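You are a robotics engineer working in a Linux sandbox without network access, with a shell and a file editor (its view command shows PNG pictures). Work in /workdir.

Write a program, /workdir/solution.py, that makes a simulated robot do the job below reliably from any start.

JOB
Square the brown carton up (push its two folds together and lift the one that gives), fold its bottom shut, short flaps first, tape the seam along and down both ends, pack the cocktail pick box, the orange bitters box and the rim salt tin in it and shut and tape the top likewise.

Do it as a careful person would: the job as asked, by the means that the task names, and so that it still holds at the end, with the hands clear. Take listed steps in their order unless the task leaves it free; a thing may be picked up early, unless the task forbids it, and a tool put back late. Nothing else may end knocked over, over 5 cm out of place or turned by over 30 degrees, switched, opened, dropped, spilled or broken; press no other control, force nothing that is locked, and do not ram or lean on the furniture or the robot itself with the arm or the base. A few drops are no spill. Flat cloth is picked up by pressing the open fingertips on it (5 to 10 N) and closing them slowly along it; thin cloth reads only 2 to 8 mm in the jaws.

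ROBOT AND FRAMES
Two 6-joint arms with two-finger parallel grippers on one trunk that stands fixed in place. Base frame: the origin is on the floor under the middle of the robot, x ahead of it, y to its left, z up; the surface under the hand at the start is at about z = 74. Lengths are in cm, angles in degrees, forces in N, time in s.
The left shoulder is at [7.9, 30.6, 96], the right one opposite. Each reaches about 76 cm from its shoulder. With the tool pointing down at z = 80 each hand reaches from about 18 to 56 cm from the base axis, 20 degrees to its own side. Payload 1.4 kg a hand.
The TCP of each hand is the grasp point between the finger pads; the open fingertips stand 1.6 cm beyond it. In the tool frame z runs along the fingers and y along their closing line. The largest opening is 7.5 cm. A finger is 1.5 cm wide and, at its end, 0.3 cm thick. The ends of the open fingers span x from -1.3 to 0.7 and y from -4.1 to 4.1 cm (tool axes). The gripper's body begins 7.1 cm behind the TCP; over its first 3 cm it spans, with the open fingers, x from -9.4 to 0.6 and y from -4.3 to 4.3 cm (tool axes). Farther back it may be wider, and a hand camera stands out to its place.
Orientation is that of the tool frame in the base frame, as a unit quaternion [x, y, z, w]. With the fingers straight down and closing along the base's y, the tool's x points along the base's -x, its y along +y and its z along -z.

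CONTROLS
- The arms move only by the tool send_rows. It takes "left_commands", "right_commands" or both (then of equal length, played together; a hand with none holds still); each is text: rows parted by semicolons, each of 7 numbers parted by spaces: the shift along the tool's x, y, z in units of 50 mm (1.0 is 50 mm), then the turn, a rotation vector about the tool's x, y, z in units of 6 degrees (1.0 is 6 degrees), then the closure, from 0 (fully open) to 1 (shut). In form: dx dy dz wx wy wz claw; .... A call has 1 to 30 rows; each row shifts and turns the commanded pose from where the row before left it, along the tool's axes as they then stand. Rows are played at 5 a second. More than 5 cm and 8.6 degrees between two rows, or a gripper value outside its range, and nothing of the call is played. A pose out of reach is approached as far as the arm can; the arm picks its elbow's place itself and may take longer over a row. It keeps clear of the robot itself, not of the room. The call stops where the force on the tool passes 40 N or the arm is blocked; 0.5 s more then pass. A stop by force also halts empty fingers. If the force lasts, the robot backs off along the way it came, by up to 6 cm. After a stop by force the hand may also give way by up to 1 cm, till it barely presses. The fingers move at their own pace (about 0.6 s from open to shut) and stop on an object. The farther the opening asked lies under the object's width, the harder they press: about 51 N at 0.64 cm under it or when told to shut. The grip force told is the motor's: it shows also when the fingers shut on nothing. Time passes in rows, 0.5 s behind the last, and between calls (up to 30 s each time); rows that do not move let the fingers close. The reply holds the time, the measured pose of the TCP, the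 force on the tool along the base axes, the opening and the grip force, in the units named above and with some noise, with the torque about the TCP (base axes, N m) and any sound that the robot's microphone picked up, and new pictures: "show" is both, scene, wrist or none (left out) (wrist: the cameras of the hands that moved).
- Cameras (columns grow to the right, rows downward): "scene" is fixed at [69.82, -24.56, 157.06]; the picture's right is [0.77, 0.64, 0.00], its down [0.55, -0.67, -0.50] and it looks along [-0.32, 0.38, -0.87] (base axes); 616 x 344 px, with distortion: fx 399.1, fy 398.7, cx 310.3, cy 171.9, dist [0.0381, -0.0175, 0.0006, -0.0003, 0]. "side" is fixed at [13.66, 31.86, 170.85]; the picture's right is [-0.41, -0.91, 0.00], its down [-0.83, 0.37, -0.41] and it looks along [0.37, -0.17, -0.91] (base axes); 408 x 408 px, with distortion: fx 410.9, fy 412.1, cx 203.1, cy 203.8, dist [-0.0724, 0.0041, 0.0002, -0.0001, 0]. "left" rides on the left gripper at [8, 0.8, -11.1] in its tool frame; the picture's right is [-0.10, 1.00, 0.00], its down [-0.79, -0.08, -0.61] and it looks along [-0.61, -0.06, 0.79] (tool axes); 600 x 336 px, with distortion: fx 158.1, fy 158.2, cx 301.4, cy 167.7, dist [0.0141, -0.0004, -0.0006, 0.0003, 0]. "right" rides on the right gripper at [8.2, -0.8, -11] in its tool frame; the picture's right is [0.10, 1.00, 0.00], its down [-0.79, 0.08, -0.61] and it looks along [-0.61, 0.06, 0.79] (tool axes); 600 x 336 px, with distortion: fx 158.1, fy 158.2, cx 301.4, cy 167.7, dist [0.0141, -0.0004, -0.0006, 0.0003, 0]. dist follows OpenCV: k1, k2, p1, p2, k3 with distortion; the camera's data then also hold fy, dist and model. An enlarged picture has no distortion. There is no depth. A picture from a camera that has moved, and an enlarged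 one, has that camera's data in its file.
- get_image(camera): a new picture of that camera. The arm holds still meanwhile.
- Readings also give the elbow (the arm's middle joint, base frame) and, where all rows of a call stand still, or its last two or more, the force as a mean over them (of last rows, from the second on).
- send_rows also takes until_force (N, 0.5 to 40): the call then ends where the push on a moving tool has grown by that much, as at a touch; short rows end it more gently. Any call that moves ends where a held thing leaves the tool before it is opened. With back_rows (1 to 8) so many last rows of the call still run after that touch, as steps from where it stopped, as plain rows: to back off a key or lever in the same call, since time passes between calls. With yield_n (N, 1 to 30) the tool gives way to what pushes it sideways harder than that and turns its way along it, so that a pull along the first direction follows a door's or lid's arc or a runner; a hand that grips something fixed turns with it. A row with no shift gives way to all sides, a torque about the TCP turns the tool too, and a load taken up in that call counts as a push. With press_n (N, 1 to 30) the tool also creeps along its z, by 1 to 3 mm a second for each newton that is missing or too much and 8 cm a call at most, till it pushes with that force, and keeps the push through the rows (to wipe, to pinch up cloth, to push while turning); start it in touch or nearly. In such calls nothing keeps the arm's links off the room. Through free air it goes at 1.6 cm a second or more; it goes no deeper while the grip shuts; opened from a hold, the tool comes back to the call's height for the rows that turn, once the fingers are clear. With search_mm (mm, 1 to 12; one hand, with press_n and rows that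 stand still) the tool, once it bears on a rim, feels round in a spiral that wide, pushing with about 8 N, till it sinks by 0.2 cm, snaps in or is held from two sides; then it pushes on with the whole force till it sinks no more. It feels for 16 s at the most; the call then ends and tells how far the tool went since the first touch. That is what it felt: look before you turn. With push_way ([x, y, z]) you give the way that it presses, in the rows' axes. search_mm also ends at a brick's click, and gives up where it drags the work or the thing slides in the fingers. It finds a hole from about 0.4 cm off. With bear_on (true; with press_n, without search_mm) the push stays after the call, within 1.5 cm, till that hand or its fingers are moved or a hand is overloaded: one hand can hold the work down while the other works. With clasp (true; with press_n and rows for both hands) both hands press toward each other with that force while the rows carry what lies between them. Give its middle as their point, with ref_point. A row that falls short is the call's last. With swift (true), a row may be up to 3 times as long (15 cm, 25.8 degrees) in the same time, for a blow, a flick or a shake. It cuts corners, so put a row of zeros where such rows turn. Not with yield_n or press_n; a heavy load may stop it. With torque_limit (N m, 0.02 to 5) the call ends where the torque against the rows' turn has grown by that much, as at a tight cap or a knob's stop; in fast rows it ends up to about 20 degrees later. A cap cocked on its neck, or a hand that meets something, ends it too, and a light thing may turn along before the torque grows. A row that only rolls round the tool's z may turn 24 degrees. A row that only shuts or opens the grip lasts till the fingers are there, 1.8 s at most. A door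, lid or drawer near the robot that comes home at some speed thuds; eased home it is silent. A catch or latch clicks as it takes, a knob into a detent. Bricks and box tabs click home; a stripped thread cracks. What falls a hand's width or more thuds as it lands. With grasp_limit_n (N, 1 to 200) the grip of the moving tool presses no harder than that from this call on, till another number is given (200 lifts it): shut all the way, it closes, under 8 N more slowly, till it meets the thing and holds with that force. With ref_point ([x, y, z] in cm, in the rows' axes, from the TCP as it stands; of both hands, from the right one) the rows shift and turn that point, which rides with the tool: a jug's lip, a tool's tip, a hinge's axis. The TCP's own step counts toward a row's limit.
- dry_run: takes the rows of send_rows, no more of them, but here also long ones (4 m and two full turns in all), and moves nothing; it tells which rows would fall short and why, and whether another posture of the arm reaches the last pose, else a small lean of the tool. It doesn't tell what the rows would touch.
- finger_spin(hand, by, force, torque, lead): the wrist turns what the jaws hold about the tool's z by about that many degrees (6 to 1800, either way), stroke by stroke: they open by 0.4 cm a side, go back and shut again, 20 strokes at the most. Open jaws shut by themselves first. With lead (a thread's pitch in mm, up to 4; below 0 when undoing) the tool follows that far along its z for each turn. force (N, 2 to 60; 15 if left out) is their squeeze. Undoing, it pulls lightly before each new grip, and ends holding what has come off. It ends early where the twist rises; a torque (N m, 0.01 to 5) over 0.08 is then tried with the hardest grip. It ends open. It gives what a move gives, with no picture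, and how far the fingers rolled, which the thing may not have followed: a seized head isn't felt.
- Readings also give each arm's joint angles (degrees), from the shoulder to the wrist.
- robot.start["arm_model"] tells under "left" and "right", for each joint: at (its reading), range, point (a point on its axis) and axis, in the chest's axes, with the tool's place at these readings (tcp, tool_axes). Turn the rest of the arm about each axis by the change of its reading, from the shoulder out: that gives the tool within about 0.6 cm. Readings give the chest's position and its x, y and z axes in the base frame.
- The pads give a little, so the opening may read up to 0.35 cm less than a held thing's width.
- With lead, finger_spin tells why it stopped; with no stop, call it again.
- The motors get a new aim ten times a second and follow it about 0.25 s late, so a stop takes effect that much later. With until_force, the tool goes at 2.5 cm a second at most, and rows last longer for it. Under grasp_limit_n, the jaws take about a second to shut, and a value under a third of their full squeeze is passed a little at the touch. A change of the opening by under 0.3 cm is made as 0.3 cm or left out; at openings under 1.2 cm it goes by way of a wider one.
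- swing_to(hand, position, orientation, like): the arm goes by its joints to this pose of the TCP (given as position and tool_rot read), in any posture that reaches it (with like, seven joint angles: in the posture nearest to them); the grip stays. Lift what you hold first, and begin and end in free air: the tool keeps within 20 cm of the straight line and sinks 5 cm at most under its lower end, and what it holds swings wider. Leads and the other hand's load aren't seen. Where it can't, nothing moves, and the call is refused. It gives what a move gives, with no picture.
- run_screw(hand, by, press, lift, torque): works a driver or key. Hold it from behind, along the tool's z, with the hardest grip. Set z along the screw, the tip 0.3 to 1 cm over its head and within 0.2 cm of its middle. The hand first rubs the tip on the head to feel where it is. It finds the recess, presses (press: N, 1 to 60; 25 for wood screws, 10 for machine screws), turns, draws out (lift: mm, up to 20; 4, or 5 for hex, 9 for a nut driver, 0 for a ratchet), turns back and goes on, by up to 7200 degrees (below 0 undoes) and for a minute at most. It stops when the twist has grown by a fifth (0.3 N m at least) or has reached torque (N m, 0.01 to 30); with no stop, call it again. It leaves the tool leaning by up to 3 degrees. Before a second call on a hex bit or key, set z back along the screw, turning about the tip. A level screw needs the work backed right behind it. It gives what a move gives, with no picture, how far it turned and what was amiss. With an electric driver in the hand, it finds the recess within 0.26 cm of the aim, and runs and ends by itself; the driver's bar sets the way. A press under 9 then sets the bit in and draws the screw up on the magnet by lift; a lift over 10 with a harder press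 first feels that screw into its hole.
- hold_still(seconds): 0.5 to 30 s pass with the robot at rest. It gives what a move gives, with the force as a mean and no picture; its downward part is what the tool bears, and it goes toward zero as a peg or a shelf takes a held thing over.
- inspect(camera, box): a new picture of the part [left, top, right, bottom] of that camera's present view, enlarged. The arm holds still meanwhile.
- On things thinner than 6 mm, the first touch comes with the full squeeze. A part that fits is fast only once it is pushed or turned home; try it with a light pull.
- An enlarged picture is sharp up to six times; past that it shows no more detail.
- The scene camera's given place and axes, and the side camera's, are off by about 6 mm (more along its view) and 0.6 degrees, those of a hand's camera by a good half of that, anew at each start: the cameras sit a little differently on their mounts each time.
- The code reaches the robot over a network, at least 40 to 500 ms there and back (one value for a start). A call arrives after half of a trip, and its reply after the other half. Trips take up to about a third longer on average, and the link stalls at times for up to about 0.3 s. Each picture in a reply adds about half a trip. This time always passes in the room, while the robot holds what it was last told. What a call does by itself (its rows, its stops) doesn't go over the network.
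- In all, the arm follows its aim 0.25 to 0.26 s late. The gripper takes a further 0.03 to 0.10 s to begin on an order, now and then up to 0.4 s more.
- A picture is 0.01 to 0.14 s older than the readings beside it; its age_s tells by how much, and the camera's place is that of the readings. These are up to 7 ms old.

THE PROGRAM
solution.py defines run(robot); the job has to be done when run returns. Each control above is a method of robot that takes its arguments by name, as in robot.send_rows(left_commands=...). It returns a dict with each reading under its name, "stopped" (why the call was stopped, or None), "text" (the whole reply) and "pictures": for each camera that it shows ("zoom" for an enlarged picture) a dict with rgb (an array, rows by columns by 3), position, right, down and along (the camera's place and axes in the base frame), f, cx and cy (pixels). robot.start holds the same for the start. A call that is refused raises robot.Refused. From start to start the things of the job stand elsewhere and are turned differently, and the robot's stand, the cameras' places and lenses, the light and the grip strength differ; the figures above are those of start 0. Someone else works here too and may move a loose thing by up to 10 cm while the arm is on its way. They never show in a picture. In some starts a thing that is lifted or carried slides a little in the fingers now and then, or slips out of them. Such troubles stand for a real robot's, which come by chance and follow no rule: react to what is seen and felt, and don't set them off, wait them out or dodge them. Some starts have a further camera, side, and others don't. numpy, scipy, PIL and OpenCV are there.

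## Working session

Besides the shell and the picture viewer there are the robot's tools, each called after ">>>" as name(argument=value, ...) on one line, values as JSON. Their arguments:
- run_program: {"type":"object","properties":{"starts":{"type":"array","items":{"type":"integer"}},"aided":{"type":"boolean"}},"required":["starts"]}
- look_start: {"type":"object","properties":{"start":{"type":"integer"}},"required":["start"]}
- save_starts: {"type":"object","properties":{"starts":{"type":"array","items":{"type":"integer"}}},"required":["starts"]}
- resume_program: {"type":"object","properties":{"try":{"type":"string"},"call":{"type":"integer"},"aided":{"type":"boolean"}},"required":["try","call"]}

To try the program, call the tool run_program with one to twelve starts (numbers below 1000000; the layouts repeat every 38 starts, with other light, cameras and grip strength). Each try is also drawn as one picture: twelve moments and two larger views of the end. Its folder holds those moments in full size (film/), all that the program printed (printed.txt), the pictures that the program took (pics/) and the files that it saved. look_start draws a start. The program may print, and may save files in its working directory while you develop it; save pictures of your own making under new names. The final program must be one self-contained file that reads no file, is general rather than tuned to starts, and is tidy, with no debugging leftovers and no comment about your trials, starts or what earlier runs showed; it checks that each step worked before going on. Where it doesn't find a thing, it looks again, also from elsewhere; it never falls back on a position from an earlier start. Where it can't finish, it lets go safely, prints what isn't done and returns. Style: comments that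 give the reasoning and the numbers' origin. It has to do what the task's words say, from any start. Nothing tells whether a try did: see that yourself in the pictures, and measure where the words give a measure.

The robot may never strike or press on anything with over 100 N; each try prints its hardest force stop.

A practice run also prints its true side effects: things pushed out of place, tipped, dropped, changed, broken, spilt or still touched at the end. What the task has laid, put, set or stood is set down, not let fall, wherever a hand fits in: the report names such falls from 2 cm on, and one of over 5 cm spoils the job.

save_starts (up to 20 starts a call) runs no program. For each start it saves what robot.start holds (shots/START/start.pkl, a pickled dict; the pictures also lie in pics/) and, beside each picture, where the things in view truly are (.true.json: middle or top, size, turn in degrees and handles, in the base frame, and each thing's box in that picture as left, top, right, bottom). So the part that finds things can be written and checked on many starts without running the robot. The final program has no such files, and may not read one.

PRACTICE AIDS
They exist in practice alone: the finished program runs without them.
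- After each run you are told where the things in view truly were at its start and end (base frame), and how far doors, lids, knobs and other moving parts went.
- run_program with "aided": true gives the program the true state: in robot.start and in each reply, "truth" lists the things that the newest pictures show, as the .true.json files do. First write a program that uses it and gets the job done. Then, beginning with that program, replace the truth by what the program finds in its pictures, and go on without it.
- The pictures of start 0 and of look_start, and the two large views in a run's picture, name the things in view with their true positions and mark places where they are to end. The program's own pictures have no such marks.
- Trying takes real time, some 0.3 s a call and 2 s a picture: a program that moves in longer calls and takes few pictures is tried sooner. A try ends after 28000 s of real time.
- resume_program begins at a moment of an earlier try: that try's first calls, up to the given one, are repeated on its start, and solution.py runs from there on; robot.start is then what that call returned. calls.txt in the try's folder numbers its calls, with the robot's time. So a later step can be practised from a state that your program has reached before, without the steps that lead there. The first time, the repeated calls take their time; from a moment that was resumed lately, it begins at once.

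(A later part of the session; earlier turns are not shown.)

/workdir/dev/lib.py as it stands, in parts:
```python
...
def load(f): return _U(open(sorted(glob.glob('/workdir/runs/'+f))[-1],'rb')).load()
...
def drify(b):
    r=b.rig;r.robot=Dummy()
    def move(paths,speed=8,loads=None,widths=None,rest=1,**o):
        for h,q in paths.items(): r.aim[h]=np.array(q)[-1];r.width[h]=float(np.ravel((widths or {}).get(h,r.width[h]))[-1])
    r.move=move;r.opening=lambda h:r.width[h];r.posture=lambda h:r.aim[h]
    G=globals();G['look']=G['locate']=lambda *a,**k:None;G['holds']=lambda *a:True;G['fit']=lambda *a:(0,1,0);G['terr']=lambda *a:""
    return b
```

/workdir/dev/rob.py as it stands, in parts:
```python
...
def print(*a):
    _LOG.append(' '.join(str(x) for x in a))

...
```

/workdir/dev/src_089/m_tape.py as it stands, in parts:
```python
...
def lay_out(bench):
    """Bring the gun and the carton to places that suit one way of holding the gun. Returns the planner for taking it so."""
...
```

```bash
cd /workdir; cat src/i_carton.py
```

```text
# ---------------------------------------------------------------- keeping track of the carton

def set_carton(bench, frame=None, **folds):
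    """Note where the carton is and how it is folded (the arguments of carton_model)."""
    bench.folds.update(folds)
    bench.models[CARTON] = carton_model(**bench.folds)
    if frame is not None:
        bench.poses[CARTON] = frame


def turn_frame(bench, turn):
    """Count the carton's walls from its other side, if the turn is 180 degrees."""
    set_carton(bench, bench.poses[CARTON] @ rz(turn), upper=np.roll(bench.folds["upper"], turn // 90))


def pictures(bench):
    return [bench.rig.view(camera) for camera in (*bench.rig.seats, *HANDS)]


def look(bench, flaps=(), skew=1., alternatives=()):
    """Find the carton anew, with the angles of these upper flaps; skew is the doubt about its squareness.

    The alternatives are other ways in which it may stand or be folded. A flap seen against the
    carton has no outline, so an alternative has to match clearly better than what is expected.
    """
    views, others, results = pictures(bench), bench.solids(CARTON), []
    spread = [2, 2, 8, skew] + [10 if i in flaps else .01 for i in range(4)]

    def try_out(frame, opening, upper, lower, doubt=.05):
        x, share, count = fit(lambda x: moved(slid(frame, x), carton_model(opening + x[3], upper + x[4:], lower)),
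                              spread, views, others)
        results.append((share * (count > 40) - doubt, slid(frame, x), dict(opening=opening + x[3], upper=upper + x[4:], lower=lower)))

    states = [{"frame": bench.poses[CARTON], **bench.folds, **change} for change in (dict(doubt=0), *alternatives)]
    for state in states:
        try_out(**state)
    sheared = [] if braced(bench) or upright(bench) else [states[0] | way | dict(doubt=.05) for way in shears(bench)]
    toppled = [states[0] | dict(frame=resting(bench, bench.poses[CARTON] @ turned(turn)), doubt=.12) for turn in quarter_turns(bench)]
    for group in (states, sheared, toppled):
        if max(map(first, results)) > .62:
            break
        for state in group:
            level = pose(r=state["frame"][:3, :3])
            model = moved(level, carton_model(state["opening"], state["upper"], state["lower"]))
            for guess in guesses(model, views, place(state["frame"]), 22, range(-88, 89, 8), others):
                try_out(**state | dict(frame=guess @ level))
    if flaps:  # every fold gets its turn in the place that was found
        found = max(results, key=first)[1]
        for state in states:
            try_out(**state | dict(frame=found))
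    share, frame, folds = max(results, key=first)
    note('look', vec(*map(first, results)) * 10, (place(frame) - place(bench.poses[CARTON]))[:2], folds['opening'], folds['upper'][list(flaps)], cerr(frame, folds['opening']))
    if share < .35:
        raise Trouble("the carton does not look as it should")
    set_carton(bench, frame, **folds)
    return views


def lowest(frames, points):
    return at(frames, points)[..., 2].min(-1)


def resting(bench, frame):
    return shift(0, 0, TABLE - lowest(frame, edge_points(bench.models[CARTON]))) @ frame


def quarter_turns(bench):
    """The rotation vectors, in the carton's frame, that lay it on each of its upright faces."""
    up, inward = bench.poses[CARTON][2, :3], [EZ, -EZ] + [wall_frame(i, bench.folds["opening"])[:3, 0] for i in range(4)]
    return [unit(np.cross(way, up)) * np.degrees(np.arccos(way @ up)) for way in inward if abs(way @ up) < .5]


def opened(bench, frame, opening):
    """The lying carton's frame once it has opened that far, with its lower wall where it is."""
    return frame @ pose(ahead_of_middle(bench.folds["opening"]) - ahead_of_middle(opening))


def shears(bench):
    return [dict(frame=opened(bench, bench.poses[CARTON], opening), opening=opening) for opening in (88, 75, 101, 60, 42, 24, 7)]


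def upright(bench):
    return bench.poses[CARTON][2, 2] > .5


def braced(bench):
    """Until flaps are folded in, a few newtons shear the carton."""
    return max(*bench.folds["upper"], *bench.folds["lower"]) > 60


def spots(bench, frame, turns):
    """Places where the carton, level as in this frame and turned by the turns, stands free; roomy and near ones first."""
    for room, turns in ((2, turns), (1, turns), (1, turns[1:] - np.diff(turns) / 2)):
        x, y, turn = choices(np.arange(20, 63, 1.5 * room), np.arange(-45, 46, 1.5 * room), turns)
        frames = shift(x, y, frame[2, 3]) @ rz(turn) @ pose(r=frame[:3, :3])
        frames = frames[np.argsort(norm(place(frames) - place(frame)) + np.abs(wrap(turn)) / 8)]
        frames = frames[steady(bench, frames)]
        yield from frames[carton_room(bench, frames) > room]


def steady(bench, frames):
    return gaps(at(frames, edge_points(bench.models[CARTON][:4])[::4]), bench.off_table).min(-1) > 0


def carton_room(bench, frames, model=None):
    return gaps(at(frames, edge_points(model or bench.models[CARTON])[::5]), bench.solids(CARTON) + bench.walls + TRUNK).min(-1)


def best_of(candidates, judges, good=.85):
    """The candidate whose worst merit is highest, and that merit. The longer the search, the less counts as good."""
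    best, judges = (None, ENOUGH), list(judges)
    for tried, candidate in enumerate(candidates):
        worst = 1
        for judge in judges:
            worst = min(worst, judge(candidate))
            if worst <= best[1]:
                judges.insert(0, judges.pop(judges.index(judge)))  # it is likely to turn down the next one too
                break
        else:
            best = candidate, worst
        if best[1] >= max(good - tried / 4000, ENOUGH + .1):
            break
    return best


def best_plan(bench, hand, stroke, frames, things=(CARTON,)):
    """The merit of the hand's best plan, and that plan in a list."""
    plans = bench.plans(hand, stroke, frames, things)[:1]
    return plans[0].merit if plans else -1, plans


def both_plans(bench, strokes, frames, things=(CARTON,), most=60):
    """The merit of the best plans for the left and the right hand's stroke, and those plans."""
    right = bench.plans(RIGHT, strokes[1], frames, things, most)
    return best_pair(right and bench.plans(LEFT, strokes[0], frames, things, most), right)


def begin(bench, planner, what, **doubts):
    """Bring the hands to the carton, and see that it has stayed put meanwhile. Returns their plans."""
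    for _ in range(3):
        frame = bench.poses[CARTON]
        merit, plans = planner(frame)
        if not plans:
            raise Trouble(f"the hands cannot get at the carton to {what}")
        note(what, merit, [plan.hand for plan in plans])
        bench.ready(*plans)
        look(bench, **doubts)
        change = bench.poses[CARTON] @ inv(frame)
        if max(norm(place(change @ t) - place(t)) for _, t in moved(frame, bench.models[CARTON])) < 1.2:
            for plan in plans:
                plan.frames = change @ plan.frames
            return plans
        bench.back_out([plan.hand for plan in plans])
    raise Trouble("the carton does not stay put")


# ---------------------------------------------------------------- carrying the carton

CARRYING = np.array([0, 1] + 11 * [2] + [1, 0])  # step by step: clear of the carton, at it, holding it
LANDINGS = np.array([(1, 1, 4), (1, -1, -4), (-1, 1, -4), (-1, -1, 4)], float)  # how far it may land off its aim, and how turned


def tips_at(x, y, z, turn):
    """The tool, turned so, with the fingertips at that point."""
    return shift(x, y, z) @ turn @ pose(-TIP)


@functools.cache
def gripping_turns():
    """The turns in which shut fingers hold on a wall whose normal is x, and how they are liked.

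    The pads grip it head on, and the fingers' backs at a flat angle. In between, the smooth nails slide on it.
    Always a single corner touches, about which the carton can swing.
    """
    around, slant, toward = np.hstack([choices(range(0, 360, 30), [13], [toward for toward in range(0, 360, 30) if toward % 90]),
                                       choices(range(0, 360, 12), (48, 55, 62), (65, 115, 245, 295))])
    return rx(around) @ ry(slant - 90) @ rz(toward) @ DOWN, (slant < 45) / 15 - np.abs(slant - 55) / 1000


def pinch(bench, wall, point, scenes, swinging):
    """Press a wall, level with the point. From about 15 N on, the tips dig into the card and the wrists give way sideways."""
    (turns, liking), frame = gripping_turns(), wall_frame(wall, bench.folds["opening"])
    if swinging and braced(bench):  # the shut end weighs too little to swing it against the pads or the fingers' ridges
        turns, liking = turns[smooth := (turns[:, 0, 0] > 0) & (turns[:, 0, 2] < .8)], liking[smooth]
    across = unit(place(frame))
    touch = place(frame) + point - across * (point @ frame[:3, 0]) / (across @ frame[:3, 0])
    force = (7 if braced(bench) else 4.5) + 1.2 * len(bench.packed)
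    tools = [pose(touch, frame[:3, :3]) @ tips_at(-gap, 0, 0, turns) for gap in (2.5, .35, .35)]
    return Stroke(table_of(tools)[:, CARRYING], scenes, forces=np.outer(CARRYING == 2, -force * across), liking=liking)


def carrier(bench, turn=np.zeros(3)):
    """The planner for carrying the carton between both hands from one frame to another.

    It is pinched toward the side that is to be on top, so that its own weight swings it by the
    turn. Friction stops the swing short; so the carton lands as if it rolled over an edge.
    """
    model, points = bench.models[CARTON], edge_points(bench.models[CARTON])
    before, after, beyond_ = (bench.poses[CARTON] @ turned(np.outer((0, 1, 1.07 if braced(bench) else 1.03), turn)))[:, 2, :3]
    point = beyond_ * (4.8, 7.5, 3.3)
    swings = pose(point) @ turned(-np.outer(np.interp(range(len(CARRYING)), (3, 9), (1, 0)), turn)) @ pose(-point)
    walls = [wall for wall in range(4) if np.abs([before, after] @ wall_frame(wall, bench.folds["opening"])[:3, 0]).max() < .5]
    pinches = {wall: pinch(bench, wall, point, [moved(swing, model) for swing in swings], turn.any()) for wall in walls}

    def plan(start, goal):
        held, back = start @ inv(swings[0]), start[:3, :3] @ after * (1, 1, 0)
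        way = np.concatenate([[held], between(held, pose(3.5 * back) @ goal, 7)])
        for height in (1.5, 7):
            lifted = shift(0, 0, np.maximum.accumulate(TABLE + height - lowest(way @ swings[3:-4], points))) @ way
            if carton_room(bench, lifted @ swings[3:-4]).min() > min(1, carton_room(bench, start) - .1):
                landing = pose(2.5 * back + 1.5 * EZ) @ goal
                frames = np.concatenate([3 * [held], lifted, [landing], 3 * [shift(0, 0, -.15) @ goal]])
                return max([both_plans(bench, (pinches[wall], pinches[(wall + 2) % 4]), frames) for wall in walls], key=liked)
        return -1, ()
    return plan


def ease(bench, plans):
    """Pushing along their fingers, the hands are so stiff that a few millimetres too many double the pinch."""
    wanted = norm(plans[0].forces()[2])
    felt = -np.mean([bench.rig.force(plan.hand) @ unit(plan.forces()[2]) for plan in plans]) - 3  # less the joints' friction
    for plan in plans:
        plan.extra_force = plan.forces() * min(1 - felt / wanted, 0)


def carry(bench, planner):
    plans = begin(bench, planner, "carry it")
    with bench.attempt(plans):
        bench.play(plans, STEPS[:3], speed=3)
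        ease(bench, plans)
        note(ctruth())
        bench.play(plans, STEPS[3:-3], speed=7)
        note(ctruth())
        bench.play(plans, STEPS[-3:-2], speed=4)
        bench.play(plans, STEPS[-2:], speed=4)
    left_behind = [dict(frame=bench.poses[CARTON])] if braced(bench) or upright(bench) else shears(bench)
    set_carton(bench, resting(bench, plans[0].frames[-1]))
    look(bench, skew=5, alternatives=left_behind)
    if not same_way_up(bench.poses[CARTON], plans[0].frames[-1]):
        bench.snagged(plans)


def same_way_up(a, b):
    return norm(a[2, :3] - b[2, :3]) < .1


def next_stop(bench, carrying, goal):
    """Where the wrists cannot turn the carton as far as the goal in one go, it is set down on the way."""
    frame = bench.poses[CARTON]
    legs = [lambda stop: carrying(frame, stop)[0], lambda stop: carrying(stop, goal)[0]]
    if legs[0](goal) > .3:
        return goal
    stops = list(itertools.islice(spots(bench, between(frame, goal, 2)[0], np.arange(-40, 41, 5)), 1500))
    stop, _ = best_of(stops, legs, .6)
    return best_of(stops, legs[:1], FAIR)[0] if stop is None else stop


def best_spot(bench, judges, turns, good):
    """The place for the carton that the judges like best, and its merit. A tight one is sought ever more finely."""
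    goal, merit = best_of(spots(bench, bench.poses[CARTON], turns), judges, good)
    for step in (1, .7, .4):
        if goal is not None and merit < good:
            near = np.array([slid(goal, step * vec(*x)) for x in itertools.product((0, -1, 1), (0, -1, 1), (0, -4, 4))])
            goal, merit = best_of(near[steady(bench, near) & (carton_room(bench, near) > 1)], judges, good)
    return goal, merit


def forgiving(planner, goal):
    """The planner's merit at the goal, made less if it does not last where a carton that is aimed there may land."""
    if (merit := planner(goal)[0]) < .3:
        return merit
    return min(merit, .3 + .7 * np.mean([merit] + [max(planner(slid(goal, miss))[0], 0) for miss in LANDINGS]))


def supposing(bench, poses):
    """The bench as it would be with some things in other poses."""
    trial = copy.copy(bench)
    trial.poses = bench.poses | poses
    return trial


def working_place(bench, planning):
    """Where the carton had best be for the step whose planner is planning(bench): where it is, if that will do."""
    frame, planner, carrying = bench.poses[CARTON], planning(bench), carrier(bench)
    if (merit := planner(frame)[0]) > FAIR:
        return frame
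    judges = [functools.partial(forgiving, planner), lambda goal: carrying(goal, goal)[0] + .2]
    goal, better = best_spot(bench, judges, np.arange(-90, 91, 10), .7)
    note('position', merit, better, goal is not None and (place(goal)[:2], round(heading(goal, 1)), round(heading(frame, 1))))
    return frame if goal is None or better < merit + .1 else goal


def position(bench, planning):
    """Carry the carton to its working place. Returns the step's planner."""
    goal = None
    for _ in range(7):
        frame, carrying = bench.poses[CARTON], carrier(bench)
        if goal is None or not same_way_up(goal, frame):  # it may have fallen over on the way
            goal = working_place(bench, planning)
        if goal is frame or (stop := next_stop(bench, carrying, goal)) is None:
            break
        carry(bench, lambda start: carrying(start, stop))
        goal = None if stop is goal else goal
    return planning(bench)


def tipping(bench):
    """The planner for a quarter turn that raises the end which is to be shut; about the carton's length, if that does it."""
    frame = bench.poses[CARTON]
    turns = [turn for turn in quarter_turns(bench) if (frame @ turned(turn) - frame)[2, 2] > .5]
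    carriers = [(turned(turn), carrier(bench, turn)) for turn in [turn for turn in turns if abs(turn[1]) > 45] or turns]

    def plan(start):
        goals = [(carrying, resting(bench, start @ turn)) for turn, carrying in carriers]
        return max([carrying(start, goal) for carrying, goal in goals if steady(bench, goal) and carton_room(bench, goal) > 1],
                   key=liked, default=(-1, ()))
    return plan


def stand_up(bench):
    for _ in range(6):
        if upright(bench):
            return
        carry(bench, position(bench, tipping))
    raise Trouble("the carton does not stand up")
```

```bash
cd /workdir; cat src/l_handle.py src/z_job.py
```

```text
# ---------------------------------------------------------------- taking up and setting down

GUN_WEIGHT, GUN_MIDDLE = 3.6, vec(2.5, -.5, 0)
LIFT = 5.
AWAY = shift(0, 0, -100)  # where a thing is in nobody's way
MISSES = [shift(1.5 * cos(way), 1.5 * sin(way), 0) for way in (0, 120, 240)]  # a thing lands a little off its aim


def nearer_hand(t):
    return min(HANDS, key=lambda hand: norm(MOUNT[hand] - place(t)))


def footprint(bench, name, poses):
    """The balls on which the thing lies in these poses, their radii, and how far they are from the boards."""
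    balls = BALLS[name][BALLS[name][:, 3] > RESTS[name] - .1]
    points = at(poses, balls[:, :3])
    return points, balls[:, 3], gaps(points * (1, 1, 0) + TABLE * EZ, bench.solids(*set(bench.poses) - {GUN_BOARD, GIFT_BOARD}))


def laid(bench, name, t):
    """The pose t, brought down on a board or on the table; or half way, if it is across a board's edge."""
    on_board = footprint(bench, name, t)[2] < .1
    return shift(*place(t)[:2], TABLE + RESTS[name] + BOARD * np.mean([on_board.any(), on_board.mean() > .5])) @ rz(heading(t))


def locate(bench, name, hand=None):
    """Find a loose thing anew; if it does not show from here, look for it with that hand's camera."""
    views, model, others = pictures(bench), bench.models[name], bench.solids(name)

    def try_out(guess):
        guess = laid(bench, name, guess)
        x, share, count = fit(lambda x: moved(slid(guess, x), model), (2, 2, 10), views, others)
        return share * (count > 10), laid(bench, name, slid(guess, x))

    for _ in range(3):
        t = bench.poses[name]
        results = [try_out(t)]
        if first(results[0]) < .5:
            results += [try_out(find(model, views, vec(*place(t)[:2], TABLE + base + RESTS[name]), 16, TURNS[name], others)[0])
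                        for base in (BOARD, 0)]
        share, t = max(results, key=first)
        note('locate', name, share, len(results), terr(name, t))
        if share > .35:
            alike = np.round((heading(bench.poses[name]) - heading(t)) / PERIODS[name]) * PERIODS[name]
            bench.poses[name] = t @ rz(alike)
            return
        views += tour(bench, hand or nearer_hand(t), place(bench.poses[name]), 3)
    raise Trouble(f"the {name} is lost from sight")


def grasping(name, tools, liking=0., grasps=None):
    """Come down on a thing with open jaws. Played backward, it is letting go."""
    above = shift(0, 0, LIFT) @ tools
    return Stroke(table_of([above, shift(0, 0, LIFT / 2) @ tools, tools]), 3 * [MODELS[name]], min(WIDTHS[name] + 2.6, WIDE),
                  touching=10, liking=liking, grasps=np.arange(len(tools)) if grasps is None else grasps)


@functools.cache
def grasp_tools(name):
    """The ways to hold a thing, as the tool's poses in its frame, and how they are liked.

    Leaning sideways, the hand reaches farther. Its hold is then good enough only to fetch the thing.
    """
    along, heights = {TAPE_GUN: ((-6.5, -8, -10), [-1.6]), PICKS: (np.arange(-3, 3.1, .75), [-.3]),
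                      BITTERS: (range(-3, 4), (-.4, .7)), SALT: ([-.2], (-.4, .6))}[name]
    gun = name == TAPE_GUN
    square = choices(along, heights, (0, 180) if gun else [0], (-50, -40, -30, -20, -10, *range(0, 33, 4)), [0])
    leaning = choices([0], [0], [0], range(-45, 31, 15), (-30, -18, 18, 30))
    x, z, yaw, pitch, lean = np.hstack([square, leaning]) if name == BITTERS else square
    return (tips_at(x, HANDLE_Y * gun, z, rz(yaw) @ rx(lean) @ ry(pitch) @ DOWN),
            -np.abs(pitch) / 300 - np.abs(x) / 40 - (z - z.min()) / 12 - np.abs(lean) / 100)


@functools.cache
def any_grasp(name):
    tools, liking = grasp_tools(name)
    grasps, alike = choices(range(len(tools)), range(0, 360, PERIODS[name]))
    grasps = grasps.astype(int)
    return grasping(name, rz(alike) @ tools[grasps], liking[grasps], grasps)


def matching(takes, leaves):
    """The merit of the best plans for taking and for leaving a thing that hold it alike, and those plans."""
    best = {plan.grasp: plan for plan in leaves[::-1]}
    pairs = [(plan, best[plan.grasp]) for plan in takes if plan.grasp in best]
    return max([(min(a.merit, b.merit), (a, b)) for a, b in pairs], key=liked, default=(-1, ()))


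def reach_for(bench, name, planner):
    """Bring a hand over the thing, and see that it has stayed put meanwhile. Returns the planner's plans."""
    for _ in range(4):
        t = bench.poses[name]
        merit, plans = planner(t)
        if not plans:
            raise Trouble(f"the hands cannot get at the {name}")
        note('take', name, merit, plans[0].hand)
        bench.ready(plans[0])
        locate(bench, name, plans[0].hand)
        change = bench.poses[name] @ inv(t)
        if norm(at(change @ t, BALLS[name][:, :3]) - at(t, BALLS[name][:, :3])).max() < 1.2:
            plans[0].frames = change @ plans[0].frames
            bench.ready(plans[0])
            return plans
    raise Trouble(f"the {name} does not stay put")


def take(bench, name, plan):
    rig, hand, t = bench.rig, plan.hand, bench.poses[name]
    bench.play([plan])
    bench.grip({hand: 0}, grasp_limit_n=200 if name == TAPE_GUN else 15)  # the goods' boxes are thin
    held = inv(plan.frames[-1] @ plan.tools[-1]) @ t
    bench.held[hand] = name, held, plan
    if not holds(bench, hand):
        del bench.held[hand]
        bench.grip({hand: WIDE})
        bench.play([plan], STEPS[::-1])
        raise Trouble(f"the fingers have missed the {name}")
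    bench.homes.setdefault(name, bench.poses.pop(name))
    bench.cargo[hand] = cargo_of(name, held)
    rig.borne[hand] = [(at(held, GUN_MIDDLE), GUN_WEIGHT * EZ) if name == TAPE_GUN else (place(held), EZ)]
    rig.move({hand: bench.postures(plan)[::-1]}, 5)


def cargo_of(name, held):
    return np.column_stack([at(held, BALLS[name][:, :3]), BALLS[name][:, 3]])


def holds(bench, hand):
    """Tell whether the jaws are as wide as the thing. The pads give a little; jaws that lean on it stay wider."""
    name, held, _ = bench.held[hand]
    return -.6 < bench.rig.opening(hand) - WIDTHS[name] < .4 + 2.5 * abs(held[1, 2])


def let_go(bench, hand, width, t):
    """Open the jaws, and note the pose in which the thing is left."""
    bench.poses[bench.held.pop(hand)[0]] = t
    bench.cargo[hand], bench.rig.borne[hand] = NOTHING, []
    for opening in (0, width, width):  # first the arm ceases to bear the weight, or it would spring up
        with contextlib.suppress(Blocked):
            bench.rig.move({hand: [bench.rig.aim[hand]]}, 4, widths={hand: opening})


def set_down(bench, plan):
    """The hand stops where it feels the table, since the thing may have slid down in the fingers."""
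    bench.clear_way(plan)
    bench.go(plan.hand, bench.postures(plan)[0], 15)
    try:
        bench.rig.move({plan.hand: bench.postures(plan)}, 2.5, until_force=12)
    except Blocked:
        note('touched down', bench.lag(plan, -1), bench.rig.force(plan.hand))
        if norm(bench.lag(plan, -1)) > 3:
            raise
    let_go(bench, plan.hand, plan.stroke.widths[-1], plan.frames[-1])
    bench.play([plan], STEPS[-2::-1], 8)


def empty_hands(bench):
    """Put what is still held back where it was taken from, and find what has fallen."""
    for hand, (name, held, plan) in list(bench.held.items()):
        if holds(bench, hand):
            set_down(bench, plan)
        else:
            let_go(bench, hand, WIDE, laid(bench, name, bench.rig.tool(hand) @ held))
            bench.draw_back()
            locate(bench, name)


def fetching(bench, name, hand, start):
    """The planner for taking the thing from the start to some goal."""
    def plans(t):
        return bench.plans(hand, any_grasp(name), t, [name], 200)

    takes = plans(start)
    return lambda goal: matching(takes, takes and plans(goal))


def transfer(bench, name, goal):
    plans = reach_for(bench, name, lambda t: max([fetching(bench, name, hand, t)(goal) for hand in HANDS], key=liked))
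    take(bench, name, plans[0])
    set_down(bench, plans[1])
    locate(bench, name)


def resting_places(bench, name):
    """Poses in which the thing lies free, wholly on a board or wholly on the table; roomy and near ones first."""
    t, balls = bench.poses[name], BALLS[name]
    x, y, turn, base = choices(range(-30, 31, 2), range(-30, 31, 2), np.arange(0, PERIODS[name], 20) - PERIODS[name] // 40 * 20, (0, BOARD))
    poses = shift(t[0, 3] + x, t[1, 3] + y, TABLE + base + RESTS[name]) @ rz(heading(t) + turn)
    foot, radii, off_boards = footprint(bench, name, poses)
    room = np.minimum.reduce([
        np.where(base > 0, 9 * (off_boards.max(1) < .1), (off_boards - radii).min(1) + 1), gaps(foot, bench.off_table).min(1) - .5,
        (gaps(at(poses, balls[:, :3]), bench.solids(name, GUN_BOARD, GIFT_BOARD) + bench.walls + TRUNK) - balls[:, 3]).min(1)])
    order = np.argsort(np.hypot(x, y) + np.abs(turn) / 15 + 100 * (room < 3))
    return poses[order[room[order] > 1.2]]


def judges_of_place(bench, name, planner):
    """How well the planner likes the thing near a goal, and how well a hand can bring it there."""
    fetchers = [fetching(bench, name, hand, bench.poses[name]) for hand in HANDS]
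    return [lambda goal, miss=miss: planner(goal @ miss)[0] for miss in MISSES] + [lambda goal: max(fetch(goal)[0] for fetch in fetchers)]


def relocate(bench, name, planner):
    """Lay the thing where the planner likes it clearly better. Tells whether there was such a place."""
    t = bench.poses[name]
    goal, better = best_of(resting_places(bench, name), judges_of_place(bench, name, planner), .7)
    note('fetch', name, better, goal is not None and (place(goal) - place(t), heading(goal) - heading(t)))
    if goal is None or better < planner(t)[0] + .1:
        return False
    transfer(bench, name, goal)
    return True


def leaving_free(name, other, bench):
    """The planner that tells how well a pose of the other thing lets the hands get at the named one."""
    def plan(t):
        return max([best_plan(supposing(bench, {other: t}), hand, any_grasp(name), bench.poses[name], [name]) for hand in HANDS], key=first)
    return plan


def make_room(bench, name):
    """If one of the goods or the carton keeps the hands from the thing, move that away. Tells whether it did."""
    for other in [other for other in (*GOODS, CARTON) if other in bench.poses and other != name]:
        planner = leaving_free(name, other, bench)
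        if planner(bench.poses[other])[1] or not planner(AWAY)[1]:
            continue
        if other == CARTON:
            position(bench, functools.partial(leaving_free, name, CARTON))
            raise Trouble(f"the {name} lies too close to the carton")  # the step has to be planned anew
        return relocate(bench, other, planner)
    return False


def within_reach(bench, name, planner):
    """If the planner cannot well take the thing where it lies, lay it where it can."""
    for _ in range(3):
        if planner(bench.poses[name])[0] > .3 or not (make_room(bench, name) or relocate(bench, name, planner)):
            return


# ---------------------------------------------------------------- the job

JOB = [("find the things", survey),
       ("square the carton up", square_up),
       ("fold its bottom shut", fold_shut),
       ("tape the bottom", tape_seam),
       ("turn it over", turn_over),
       *[(f"pack the {name}", functools.partial(put_in, name=name)) for name in GOODS],
       ("fold its top shut", fold_shut),
       ("tape the top", tape_seam),
       ("put the tape gun back", put_gun_back)]


def persist(bench, step):
    """Do a step, taking stock after each mishap. Returns the last mishap if it cannot be done."""
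    mishap = None
    for _ in range(6):
        try:
            if mishap and step is not survey:
                empty_hands(bench)
                bench.draw_back()
                look(bench)
            step(bench)
            return None
        except (Trouble, bench.rig.robot.Refused) as reason:
            note('MISHAP', repr(reason), where())
            mishap = reason
    return mishap


def run(robot):
    bench = Bench(Rig(robot))
    for done, (_, step) in enumerate(JOB):
        if mishap := persist(bench, step):
            with contextlib.suppress(Trouble, robot.Refused):
                empty_hands(bench)
            print(f"Stopped: {mishap}. Not done: " + "; ".join(what for what, _ in JOB[done:]))
            break
    if CARTON in bench.poses:
        bench.draw_back()
```

```bash
cd /workdir; cat src/a_geometry.py | sed -n 60,130p; grep -n "HUB" src/*.py; cat dev/t72.py; cat dev/t77.py
```

```text
def shift(x, y, z):
    return pose(np.stack(np.broadcast_arrays(x, y, z), -1))


def spin(axis, degrees):
    i, j = (axis + 1) % 3, (axis + 2) % 3
    t = np.zeros(np.shape(degrees) + (4, 4))
    t[..., axis, axis] = t[..., 3, 3] = 1
    t[..., i, i] = t[..., j, j] = cos(degrees)
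    t[..., j, i] = sin(degrees)
    t[..., i, j] = -t[..., j, i]
    return t


def rx(degrees):
    return spin(0, degrees)


def ry(degrees):
    return spin(1, degrees)


def rz(degrees):
    return spin(2, degrees)


def turned(vector):
    return pose(r=Rotation.from_rotvec(vector, degrees=True).as_matrix())


def nudge(x):
    """The pose for a shift and a rotation vector."""
    return pose(x[:3], cv2.Rodrigues(np.radians(x[3:6]))[0])


def inv(t):
    r = np.swapaxes(t[..., :3, :3], -1, -2)
    return pose(-(r @ t[..., :3, 3:])[..., 0], r)


def at(t, p):
    """Point(s) p of frame(s) t."""
    p = np.asarray(p, float)
    if p.ndim == 1:
        return t[..., :3, :3] @ p + t[..., :3, 3]
    return p @ np.swapaxes(t[..., :3, :3], -1, -2) + t[..., None, :3, 3]


def place(t):
    return t[..., :3, 3]


def heading(t, axis=0):
    return angle(t[..., 1, axis], t[..., 0, axis])


def rotvec(t):
    return Rotation.from_matrix(t[..., :3, :3]).as_rotvec(degrees=True)


def between(a, b, count):
    """count evenly spaced poses after a, the last of them b."""
    s = np.linspace(0, 1, count + 1)[1:, None]
    return pose(s * (place(b) - place(a))) @ a @ turned(s * rotvec(inv(a) @ b))


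def choices(*ranges):
    """Every combination of the ranges' values, as one array per range."""
    return [g.ravel() for g in np.meshgrid(*[np.array(r, float) for r in ranges], indexing="ij")]
src/c_things.py:120:HUB = [(Shape((3.7, 3.7, .05), RED, True), shift(3.3, .75, 2.45))]
src/c_things.py:121:GUN = [(Shape((6, 1.05, 1.4), RED), shift(-9.3, HANDLE_Y, 0)), *HUB,
src/m_tape.py:97:    x, _, count = fit(lambda x: moved(gun @ pose(x), HUB), (2, 2, 2), [bench.rig.view(RIGHT)])
"""the gun's seat in the hand, by the hand camera"""
from lib import *
for run in sorted(sum((glob.glob('/workdir/runs/'+r+'*/views.pkl') for r in sys.argv[1:]),[])):
    run=run[14:-10];V=load(run+'/views.pkl');b=load(run+'/end.pkl');out=[];last=0
    for v in V:
        if v.camera!='right' or not 1.9<v.stance['right'][1]<2.4 or v.call==last+1: continue
        last=v.call
        v.rgb=cv2.imdecode(v.rgb,1).astype(np.float32);soft=cv2.GaussianBlur(v.rgb,(0,0),.8)+6;v.chroma=-1.5*np.diff(soft)/soft.sum(-1,keepdims=True)
        arm=b.rig.arms['right'];read=v.stance['right'][0];tool=arm.tool(read+arm.misreading(read))
        for g in GUN_GRASPS[:3 if '126' in run else 1]:
            pts=at(tool@inv(g)@HUB[0][1],ground((0,0),27,0)[:28]/5);c=v.read(v.chroma,v.project(pts))@(1,-1)
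            out.append('%.1f'%((c>.28).sum(1).max()/5))
        out.append('(%.2f %.2f)'%(np.median(c[-8:,22:33]),c[3:8,27].min()))
    print(run[9:],*out,end='; ')
from lib import *
import lib
b=drify(load(sys.argv[1]));lib.ease=lambda *a:0;t0=time.time();lay_out(b);print(time.time()-t0);save('p.png',top(b))
```

```bash
cd /workdir; cat src/g_bench.py
```

```text
# ---------------------------------------------------------------- the workbench

# Drawn back over their shoulders, the arms hide little of the table.
PARKED = vec(-8, -25, 112, 62, 0, 0)
# The room that a ball likes to have: little at a fingertip, whose place is known best.
ROOM = np.concatenate([np.full((PART_OF < 4).sum(), 2.), np.clip(.3 + .1 * norm(HAND[:, :3] - TIP), 0, 1.5)])
GUARDED = RADII + .7 * (PART_OF < 5)  # the robot stops its links well short of the other arm's
STEPS = np.s_
ENOUGH = .2  # the least share of the room and the leeway it likes with which a move is made
FAIR = .45  # with this share, no better place for the work is looked for


def aligned_to(x, z):
    """The turn that takes a tool's x and z to these directions."""
    return pose(r=np.column_stack([x, np.cross(z, x), z]))


DOWN = aligned_to(-EX, -EZ)


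def any_way(tilts):
    """Turns of the tool, with its axis so far from straight down."""
    toward, tilt, roll = choices(range(0, 360, 30), tilts, range(0, 360, 30))
    return rz(toward) @ ry(tilt) @ rz(roll) @ DOWN


def table_of(steps):
    """A list over steps of poses over options, as one table [option, step]."""
    return np.stack(np.broadcast_arrays(*steps), -3).reshape(-1, len(steps), 4, 4)


class Stroke:
    """The ways in which a hand might do its part of a step, in the frame of the thing it works on.

    tools[option, step] are the hand's poses, and for each step there is the thing's model, the
    jaws' opening and the force that the point touch exerts. So many balls of each finger as
    touching says may meet the thing and the table. liking ranks options that all have room.
    grasps numbers the options by how the hand holds the thing, and lines by the line in which it
    pushes, which two hands must share. With slack, the hand may come that much nearer.
    """

    def __init__(self, tools, scenes, widths=0., forces=(0, 0, 0), touch=TIP, touching=2, liking=0., cargo=NOTHING,
                 grasps=0, lines=0, slack=0.):
        options, steps = tools.shape[:2]
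        self.widths, self.forces = np.zeros(steps) + widths, np.zeros((steps, 3)) + forces
        self.scenes, self.touch, self.cargo, self.slack = scenes, touch, cargo, slack
        self.shy = np.ones(len(RADII) + len(cargo), bool)
        self.shy[len(RADII):] = False
        for finger in (6, 7):
            self.shy[np.flatnonzero(PART_OF == finger)[:touching]] = False
        mine = np.flatnonzero(PART_OF >= 4)
        merit = np.ones(options)
        for step in np.random.default_rng(0).permutation(steps):
            left = merit > ENOUGH
            room = gaps(at(tools[left, step], hand_balls(self.widths[step])), scenes[step]) - HAND[:, 3] + slack
            through = room.min(1) < -.8  # more than the balls stand out from the real finger
            merit[left] = np.minimum(merit[left], (room / ROOM[mine])[:, self.shy[mine]].min(1)) * ~through
        keep = merit > ENOUGH
        self.tools, self.merit, self.liking = tools[keep], merit[keep], (np.zeros(options) + liking)[keep]
        self.grasps, self.lines = (np.zeros(options, int) + grasps)[keep], (np.zeros(options) + lines)[keep]


class Plan:
    """One option of a stroke, for one arm, with the thing in the given frame (or frames, step by step)."""

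    def __init__(self, hand, stroke, option, frames, merit, liking, balls):
        self.hand, self.stroke, self.tools, self.merit = hand, stroke, stroke.tools[option], merit
        self.frames, self.grasp, self.line = np.broadcast_to(frames, self.tools.shape), stroke.grasps[option], stroke.lines[option]
        self.liking, self.balls, self.radii = liking, balls, np.append(GUARDED, stroke.cargo[:, 3])
        self.extra_force = np.zeros(3)

    def forces(self):
        return (self.frames[:, :3, :3] @ self.stroke.forces[..., None])[..., 0] + self.extra_force


def liked(result):
    merit, plans = result
    return merit + sum(plan.liking for plan in plans)


def best_pair(plans, others):
    """The best two plans, for different hands, that can be played together, and their merit."""
    if len(plans) > len(others):
        merit, pair = best_pair(others, plans)
        return merit, pair[::-1]
    best = -1, -1, ()
    if plans:
        balls = np.array([other.balls for other in others], np.float32)
        merits, likings, lines = np.array([(other.merit, other.liking, other.line) for other in others]).T
        for plan in plans:
            hopeful = np.flatnonzero((np.minimum(plan.merit, merits) + plan.liking + likings > best[0] + .02) & (lines == plan.line))
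            if len(hopeful):
                apart = gap_between(plan.balls, plan.radii, balls[hopeful], others[0].radii).min(1)
                merit = np.minimum(np.minimum(plan.merit, merits[hopeful]), (apart - 1) / 2.5)
                score = np.where(merit > ENOUGH, merit + plan.liking + likings[hopeful], -1)
                if score.max() > best[0]:
                    best = score.max(), merit[score.argmax()], (plan, others[hopeful[score.argmax()]])
    return best[1:]


class Bench:
    """What stands where, and how the hands move among it."""

    def __init__(self, rig):
        self.rig, self.random = rig, np.random.default_rng(0)
        self.poses, self.models, self.walls, self.off_table = {}, dict(MODELS), [], []
        self.cargo, self.held, self.packed = {hand: NOTHING for hand in HANDS}, {}, {}
        self.folds, self.side, self.homes = dict(opening=2, upper=OPEN, lower=OPEN), 1, {}
        self.snags = []  # how a hand was turned to its work when that failed; such turns are liked less

    def solids(self, *left_out):
        return [part for name, t in self.poses.items() if name not in left_out for part in moved(t, self.models[name])]

    def body(self, hand):
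        return Body(self.rig.arms[hand], self.rig.opening(hand), self.cargo[hand])

    def plans(self, hand, stroke, frames, things=(CARTON,), most=120):
        """The stroke's options that the arm can follow, best first. The things are those it works with."""
        arm = self.rig.arms[hand]
        frames = np.broadcast_to(frames, stroke.tools.shape[1:])
        some = np.unique(np.linspace(0, len(frames) - 1, 6).round().astype(int))
        options = np.arange(len(stroke.tools))
        liking = stroke.liking - sum(.15 * (norm(stroke.tools[:, 0, :3, :3] - snag).max(1) < .3) for snag in self.snags)
        for step in some[[0, -1]]:
            options = options[arm.leeway(arm.joints(frames[step] @ stroke.tools[options, step])) > 8 * ENOUGH]
        q = arm.joints(frames @ stroke.tools[options])
        merit = np.minimum(stroke.merit[options], arm.leeway(q).min(1) / 8)
        merit[(np.abs(np.diff(q, axis=1)) > 40).any((1, 2))] = 0
        picks = np.argsort(-merit - liking[options] - .3 * (options * .618 % 1))  # mixed, so as not to be all alike
        picks = picks[merit[picks] > ENOUGH][:most]
        if not len(picks):
            return []
        q, options = q[picks], options[picks]
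        body = Body(arm, stroke.widths[some], stroke.cargo)
        balls = body.balls(q[:, some])
        room = gaps(balls, self.solids(*things) + self.walls + CEILING)
        room[..., stroke.shy] = np.minimum(room, balls[..., 2] - TABLE)[..., stroke.shy]
        for i in {0, len(some) // 2, len(some) - 1}:
            thing, links = moved(frames[some[i]], stroke.scenes[some[i]]), body.part < 4
            slack = 3 * stroke.slack  # the links' balls are coarser than the hand's
            room[:, i, links] = np.minimum(room[:, i, links], gaps(balls[:, i, links], thing) + slack)
        room = (room - body.radii) / np.append(ROOM, np.ones(len(stroke.cargo)))
        merit = np.minimum.reduce([merit[picks], room[..., body.part > 0].min((1, 2)), own_gap(body, balls).min(1) / 2.5])
        if stroke.forces.any():  # the robot judges the postures that it is told, not those that it takes
            led = q + arm.torques(q, [(6, stroke.touch, (frames[:, :3, :3] @ stroke.forces[..., None])[..., 0])]) * (SOFTNESS + arm.flex)
            told = own_gap(Body(arm), Body(arm).balls(led[:, norm(stroke.forces).argmax()]))
            merit = np.minimum.reduce([merit, (arm.leeway(led).min(1) + 3) / 8, told / 2])
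        return [Plan(hand, stroke, options[i], frames, merit[i], liking[options[i]], balls[i])
                for i in np.argsort(-merit - liking[options]) if merit[i] > ENOUGH]

    def room(self, hand):
        """The function that tells how far the arm keeps, in a posture, from the room, from itself and from the other arm."""
        body, other = self.body(hand), self.body(OTHER[hand])
        there, solids = other.balls(self.rig.aim[OTHER[hand]]), self.solids() + self.walls + TABLE_TOP + CEILING

        def room(q):
            balls = body.balls(q)
            return np.stack([(gaps(balls, solids) - body.radii)[..., body.part > 0].min(-1), own_gap(body, balls) + 1,
                             gap_between(balls, body.radii, there, other.radii)], -1)
        return room

    def go(self, hand, goal, speed=22.):
        if np.abs(goal - self.rig.aim[hand]).max() < .05:
            return
        for wanted in (3, 2, 1.5):
            if path := route(self.rig.aim[hand], goal, self.room(hand), wanted, self.random):
                break
        else:
            raise Trouble(f"the {hand} arm finds no free way")
        self.rig.move({hand: np.repeat(path[1:], 2, 0)}, speed)  # a row's pause at each bend
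        self.rig.mend_command(hand)

    def grip(self, widths, **options):
        widths = {hand: width for hand, width in widths.items() if abs(width - self.rig.width[hand]) > .01}
        if widths:
            self.rig.move({hand: [self.rig.aim[hand]] for hand in widths}, widths=widths, rest=4, **options)

    def postures(self, plan):
        return self.rig.arms[plan.hand].joints(plan.frames @ plan.tools)

    def lag(self, plan, step):
        """The way from the hand's working point to where the plan has it at that step."""
        return at(plan.frames[step] @ plan.tools[step], plan.stroke.touch) - at(self.rig.tool(plan.hand), plan.stroke.touch)

    def stand_by(self, hand, plan=None):
        """Draw the arm back, out of the plan's way, with its camera toward the carton as far as may be."""
        toward = angle(*(place(self.poses[CARTON]) - MOUNT[hand])[1::-1])
        lean, turn = choices((0, 25, 45), np.arange(0, 130, 10) * (1 if hand == LEFT else -1))
        q = PARKED + np.outer(toward - PARKED[0] + turn, (1, 0, 0, 0, 0, 0)) + np.outer(lean, (0, 1, -.5, 0, 0, 0))
        q = q[self.rig.arms[hand].leeway(q) > 5]
        body, room = self.body(hand), self.room(hand)(q).min(1)
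        if plan:
            room = np.minimum(room, gap_between(body.balls(q)[:, None], body.radii, plan.balls, plan.radii).min(1) / 2)
        self.go(hand, q[np.minimum(room, 3.5).argmax()])

    def draw_back(self):
        for hand in 2 * HANDS:  # either may be in the other's way
            with contextlib.suppress(Trouble):
                self.stand_by(hand)

    def back_out(self, hands):
        """Withdraw the hands along their fingers; together, or one would shove what is between them."""
        paths = {}
        for hand in hands:
            arm, body = self.rig.arms[hand], self.body(hand)
            q = arm.joints(self.rig.tool(hand) @ shift(0, 0, -np.arange(9.)))
            free = np.cumprod((arm.leeway(q[1:]) > 0) & (own_gap(body, body.balls(q[1:])) > 0))
            paths[hand] = q[np.cumsum(free)]
        with contextlib.suppress(Blocked):
            self.grip({hand: 5 for hand in hands if hand not in self.held and .2 < self.rig.width[hand] < 5})
            self.rig.move(paths, 5)

    def snagged(self, plans):
        self.snags += [plan.tools[0, :3, :3] for plan in plans]

    @contextlib.contextmanager
    def attempt(self, plans):
        """For moves whose outcome is looked at afterward: if one is cut short, the hands draw back."""
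        try:
            yield
        except Blocked as reason:
            note('BLOCKED', reason, ctruth())
            self.snagged(plans)
            self.back_out([plan.hand for plan in plans])
            self.draw_back()

    def clear_way(self, plan):
        other = self.body(OTHER[plan.hand])
        if gap_between(plan.balls, plan.radii, other.balls(self.rig.aim[other.arm.hand]), other.radii).min() < 5:
            self.stand_by(other.arm.hand, plan)

    def ready(self, *plans):
        """Bring the hands to the beginnings of their plans, and an idle hand out of the way."""
        self.grip({plan.hand: plan.stroke.widths[0] for plan in plans if plan.stroke.widths[0] < self.rig.width[plan.hand]})
        self.clear_way(plans[0])
        for plan in plans:
            self.go(plan.hand, self.postures(plan)[0])
        self.grip({plan.hand: plan.stroke.widths[0] for plan in plans})

    def play(self, plans, part=STEPS[1:], speed=5., **options):
        """Play that part of the plans' steps."""
        self.rig.move({plan.hand: self.postures(plan)[part] for plan in plans}, speed,
                      {plan.hand: [(plan.stroke.touch, plan.forces()[part])] for plan in plans},
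                      {plan.hand: plan.stroke.widths[part] for plan in plans}, **options)

    def follow(self, plans, part):
        """Play the steps one by one against an unknown resistance. The wrists give 1 cm to about 2.5 N.

        Returns how far a hand was off its way at the most.
        """
        plans, most = [copy.copy(plan) for plan in plans], 0
        for step in np.arange(len(plans[0].tools))[part]:
            self.play(plans, [step], rest=0)
            note('follow', step, *[vec(norm(self.lag(plan, step)), norm(plan.extra_force)) for plan in plans], ctruth())
            for plan in plans:
                lag = self.lag(plan, step)
                plan.extra_force, most = plan.extra_force + 2 * lag, max(most, norm(lag))
                if norm(plan.extra_force) > 14:
                    raise Blocked(f"the {plan.hand} hand is held back")
        return most
```

```bash
cd /workdir/dev; pkill -f t21.py; ls ../runs/089_start178* ../runs/089_start183* | head -40; grep -n "def gaps" -A16 ../src/c_things.py; grep -n "def ground" -A8 ../src/*.py; free -m; tail -5 ../runs/089_start178*/printed.txt | cut -c1-250;  tail -3 ../runs/089_start178*/calls.txt | cut -c1-200
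```

```text
../runs/089_start178:
calls.txt
cp_at108_108.pkl
cp_at136_136.pkl
cp_at167_167.pkl
cp_at191_191.pkl
cp_at250_250.pkl
cp_at94_94.pkl
cp_s0_0.pkl
cp_s1_62.pkl
cp_s2_94.pkl
cp_s3_230.pkl
film
film.png
pics
printed.txt
solution.py

../runs/089_start183:
calls.txt
cp_at117_117.pkl
cp_at132_132.pkl
cp_at161_161.pkl
cp_at191_191.pkl
cp_at215_215.pkl
cp_s0_0.pkl
cp_s1_67.pkl
cp_s2_117.pkl
cp_s3_239.pkl
film
film.png
pics
printed.txt
solution.py
59:def gaps(points, model):
60-    """How far each point is from the model. Beyond 11 cm that does not matter."""
61-    rows = np.ascontiguousarray(points.reshape(-1, 3).T, np.float32)
62-    nearest = np.full(rows.shape[1], 99, np.float32)
63-    for begun in range(0, len(nearest), 8000):
64-        some, part = rows[:, begun:begun + 8000], nearest[begun:begun + 8000]
65-        middle, half = (some.max(1) + some.min(1)) / 2, np.ptp(some, 1) / 2
66-        for shape, t in model:
67-            t = np.float32(t)
68-            if (np.abs((middle - place(t)) @ t[:3, :3]) - half @ np.abs(t[:3, :3]) - shape.half).max() < 11:
69-                np.minimum(part, shape.distance(t[:3, :3].T @ (some - t[:3, 3:])), out=part)
70-    return nearest.reshape(points.shape[:-1])
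71-
72-
73-# The carton: 21 x 15 inside, card 0.35 thick. Its frame lies in its middle when it is square,
74-# x across, y along its length and z toward the end that is being shut. The four walls are
75-# numbered counter-clockwise from the one at -x, so that the even ones are the long ones.
../src/d_seeing.py:172:def ground(middle, radius, height):
../src/d_seeing.py-173-    """A square table of points, 1 cm apart, at one height."""
../src/d_seeing.py-174-    steps = np.arange(-radius, radius + 1.)
../src/d_seeing.py-175-    return np.stack(np.broadcast_arrays(middle[0] + steps[:, None], middle[1] + steps, height), -1)
../src/d_seeing.py-176-
../src/d_seeing.py-177-
../src/d_seeing.py-178-def chart(views, points, colour, others=()):
../src/d_seeing.py-179-    """How much of the colour the views show at the points, on average; a little where none sees."""
../src/d_seeing.py-180-    total, count = .1, .3
               total        used        free      shared  buff/cache   available
Mem:            3984         471         753          13        3018        3513
Swap:              0           0           0
248 467.7 s get_image
249 467.8 s get_image
250 468.0 s get_image
```

```bash
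cd /workdir/dev; cat > t78.py <<'E'
from lib import *
import lib,resource
b=drify(load(sys.argv[1]));lib.ease=lambda *a:0;t0=time.time();print('rss0',resource.getrusage(0).ru_maxrss//1024)
lay_out(b);print(round(time.time()-t0),'s rss',resource.getrusage(0).ru_maxrss//1024)
E
timeout 500 python3 t78.py '089_start178/cp_at250*' 2>&1 | tail -5 | cut -c1-200 &
timeout 500 python3 t78.py '089_start183/cp_s3*' 2>&1 | tail -5 | cut -c1-200; wait; cat ../runs/089_start178/printed.txt | head
```

```text
carry it 1.0 ['left', 'right']


16 s rss 571
position -1 0.6928369402885437 (array([41.7, -4.7]), 131, 80)
carry it 1.0 ['left', 'right']


221 s rss 372
```

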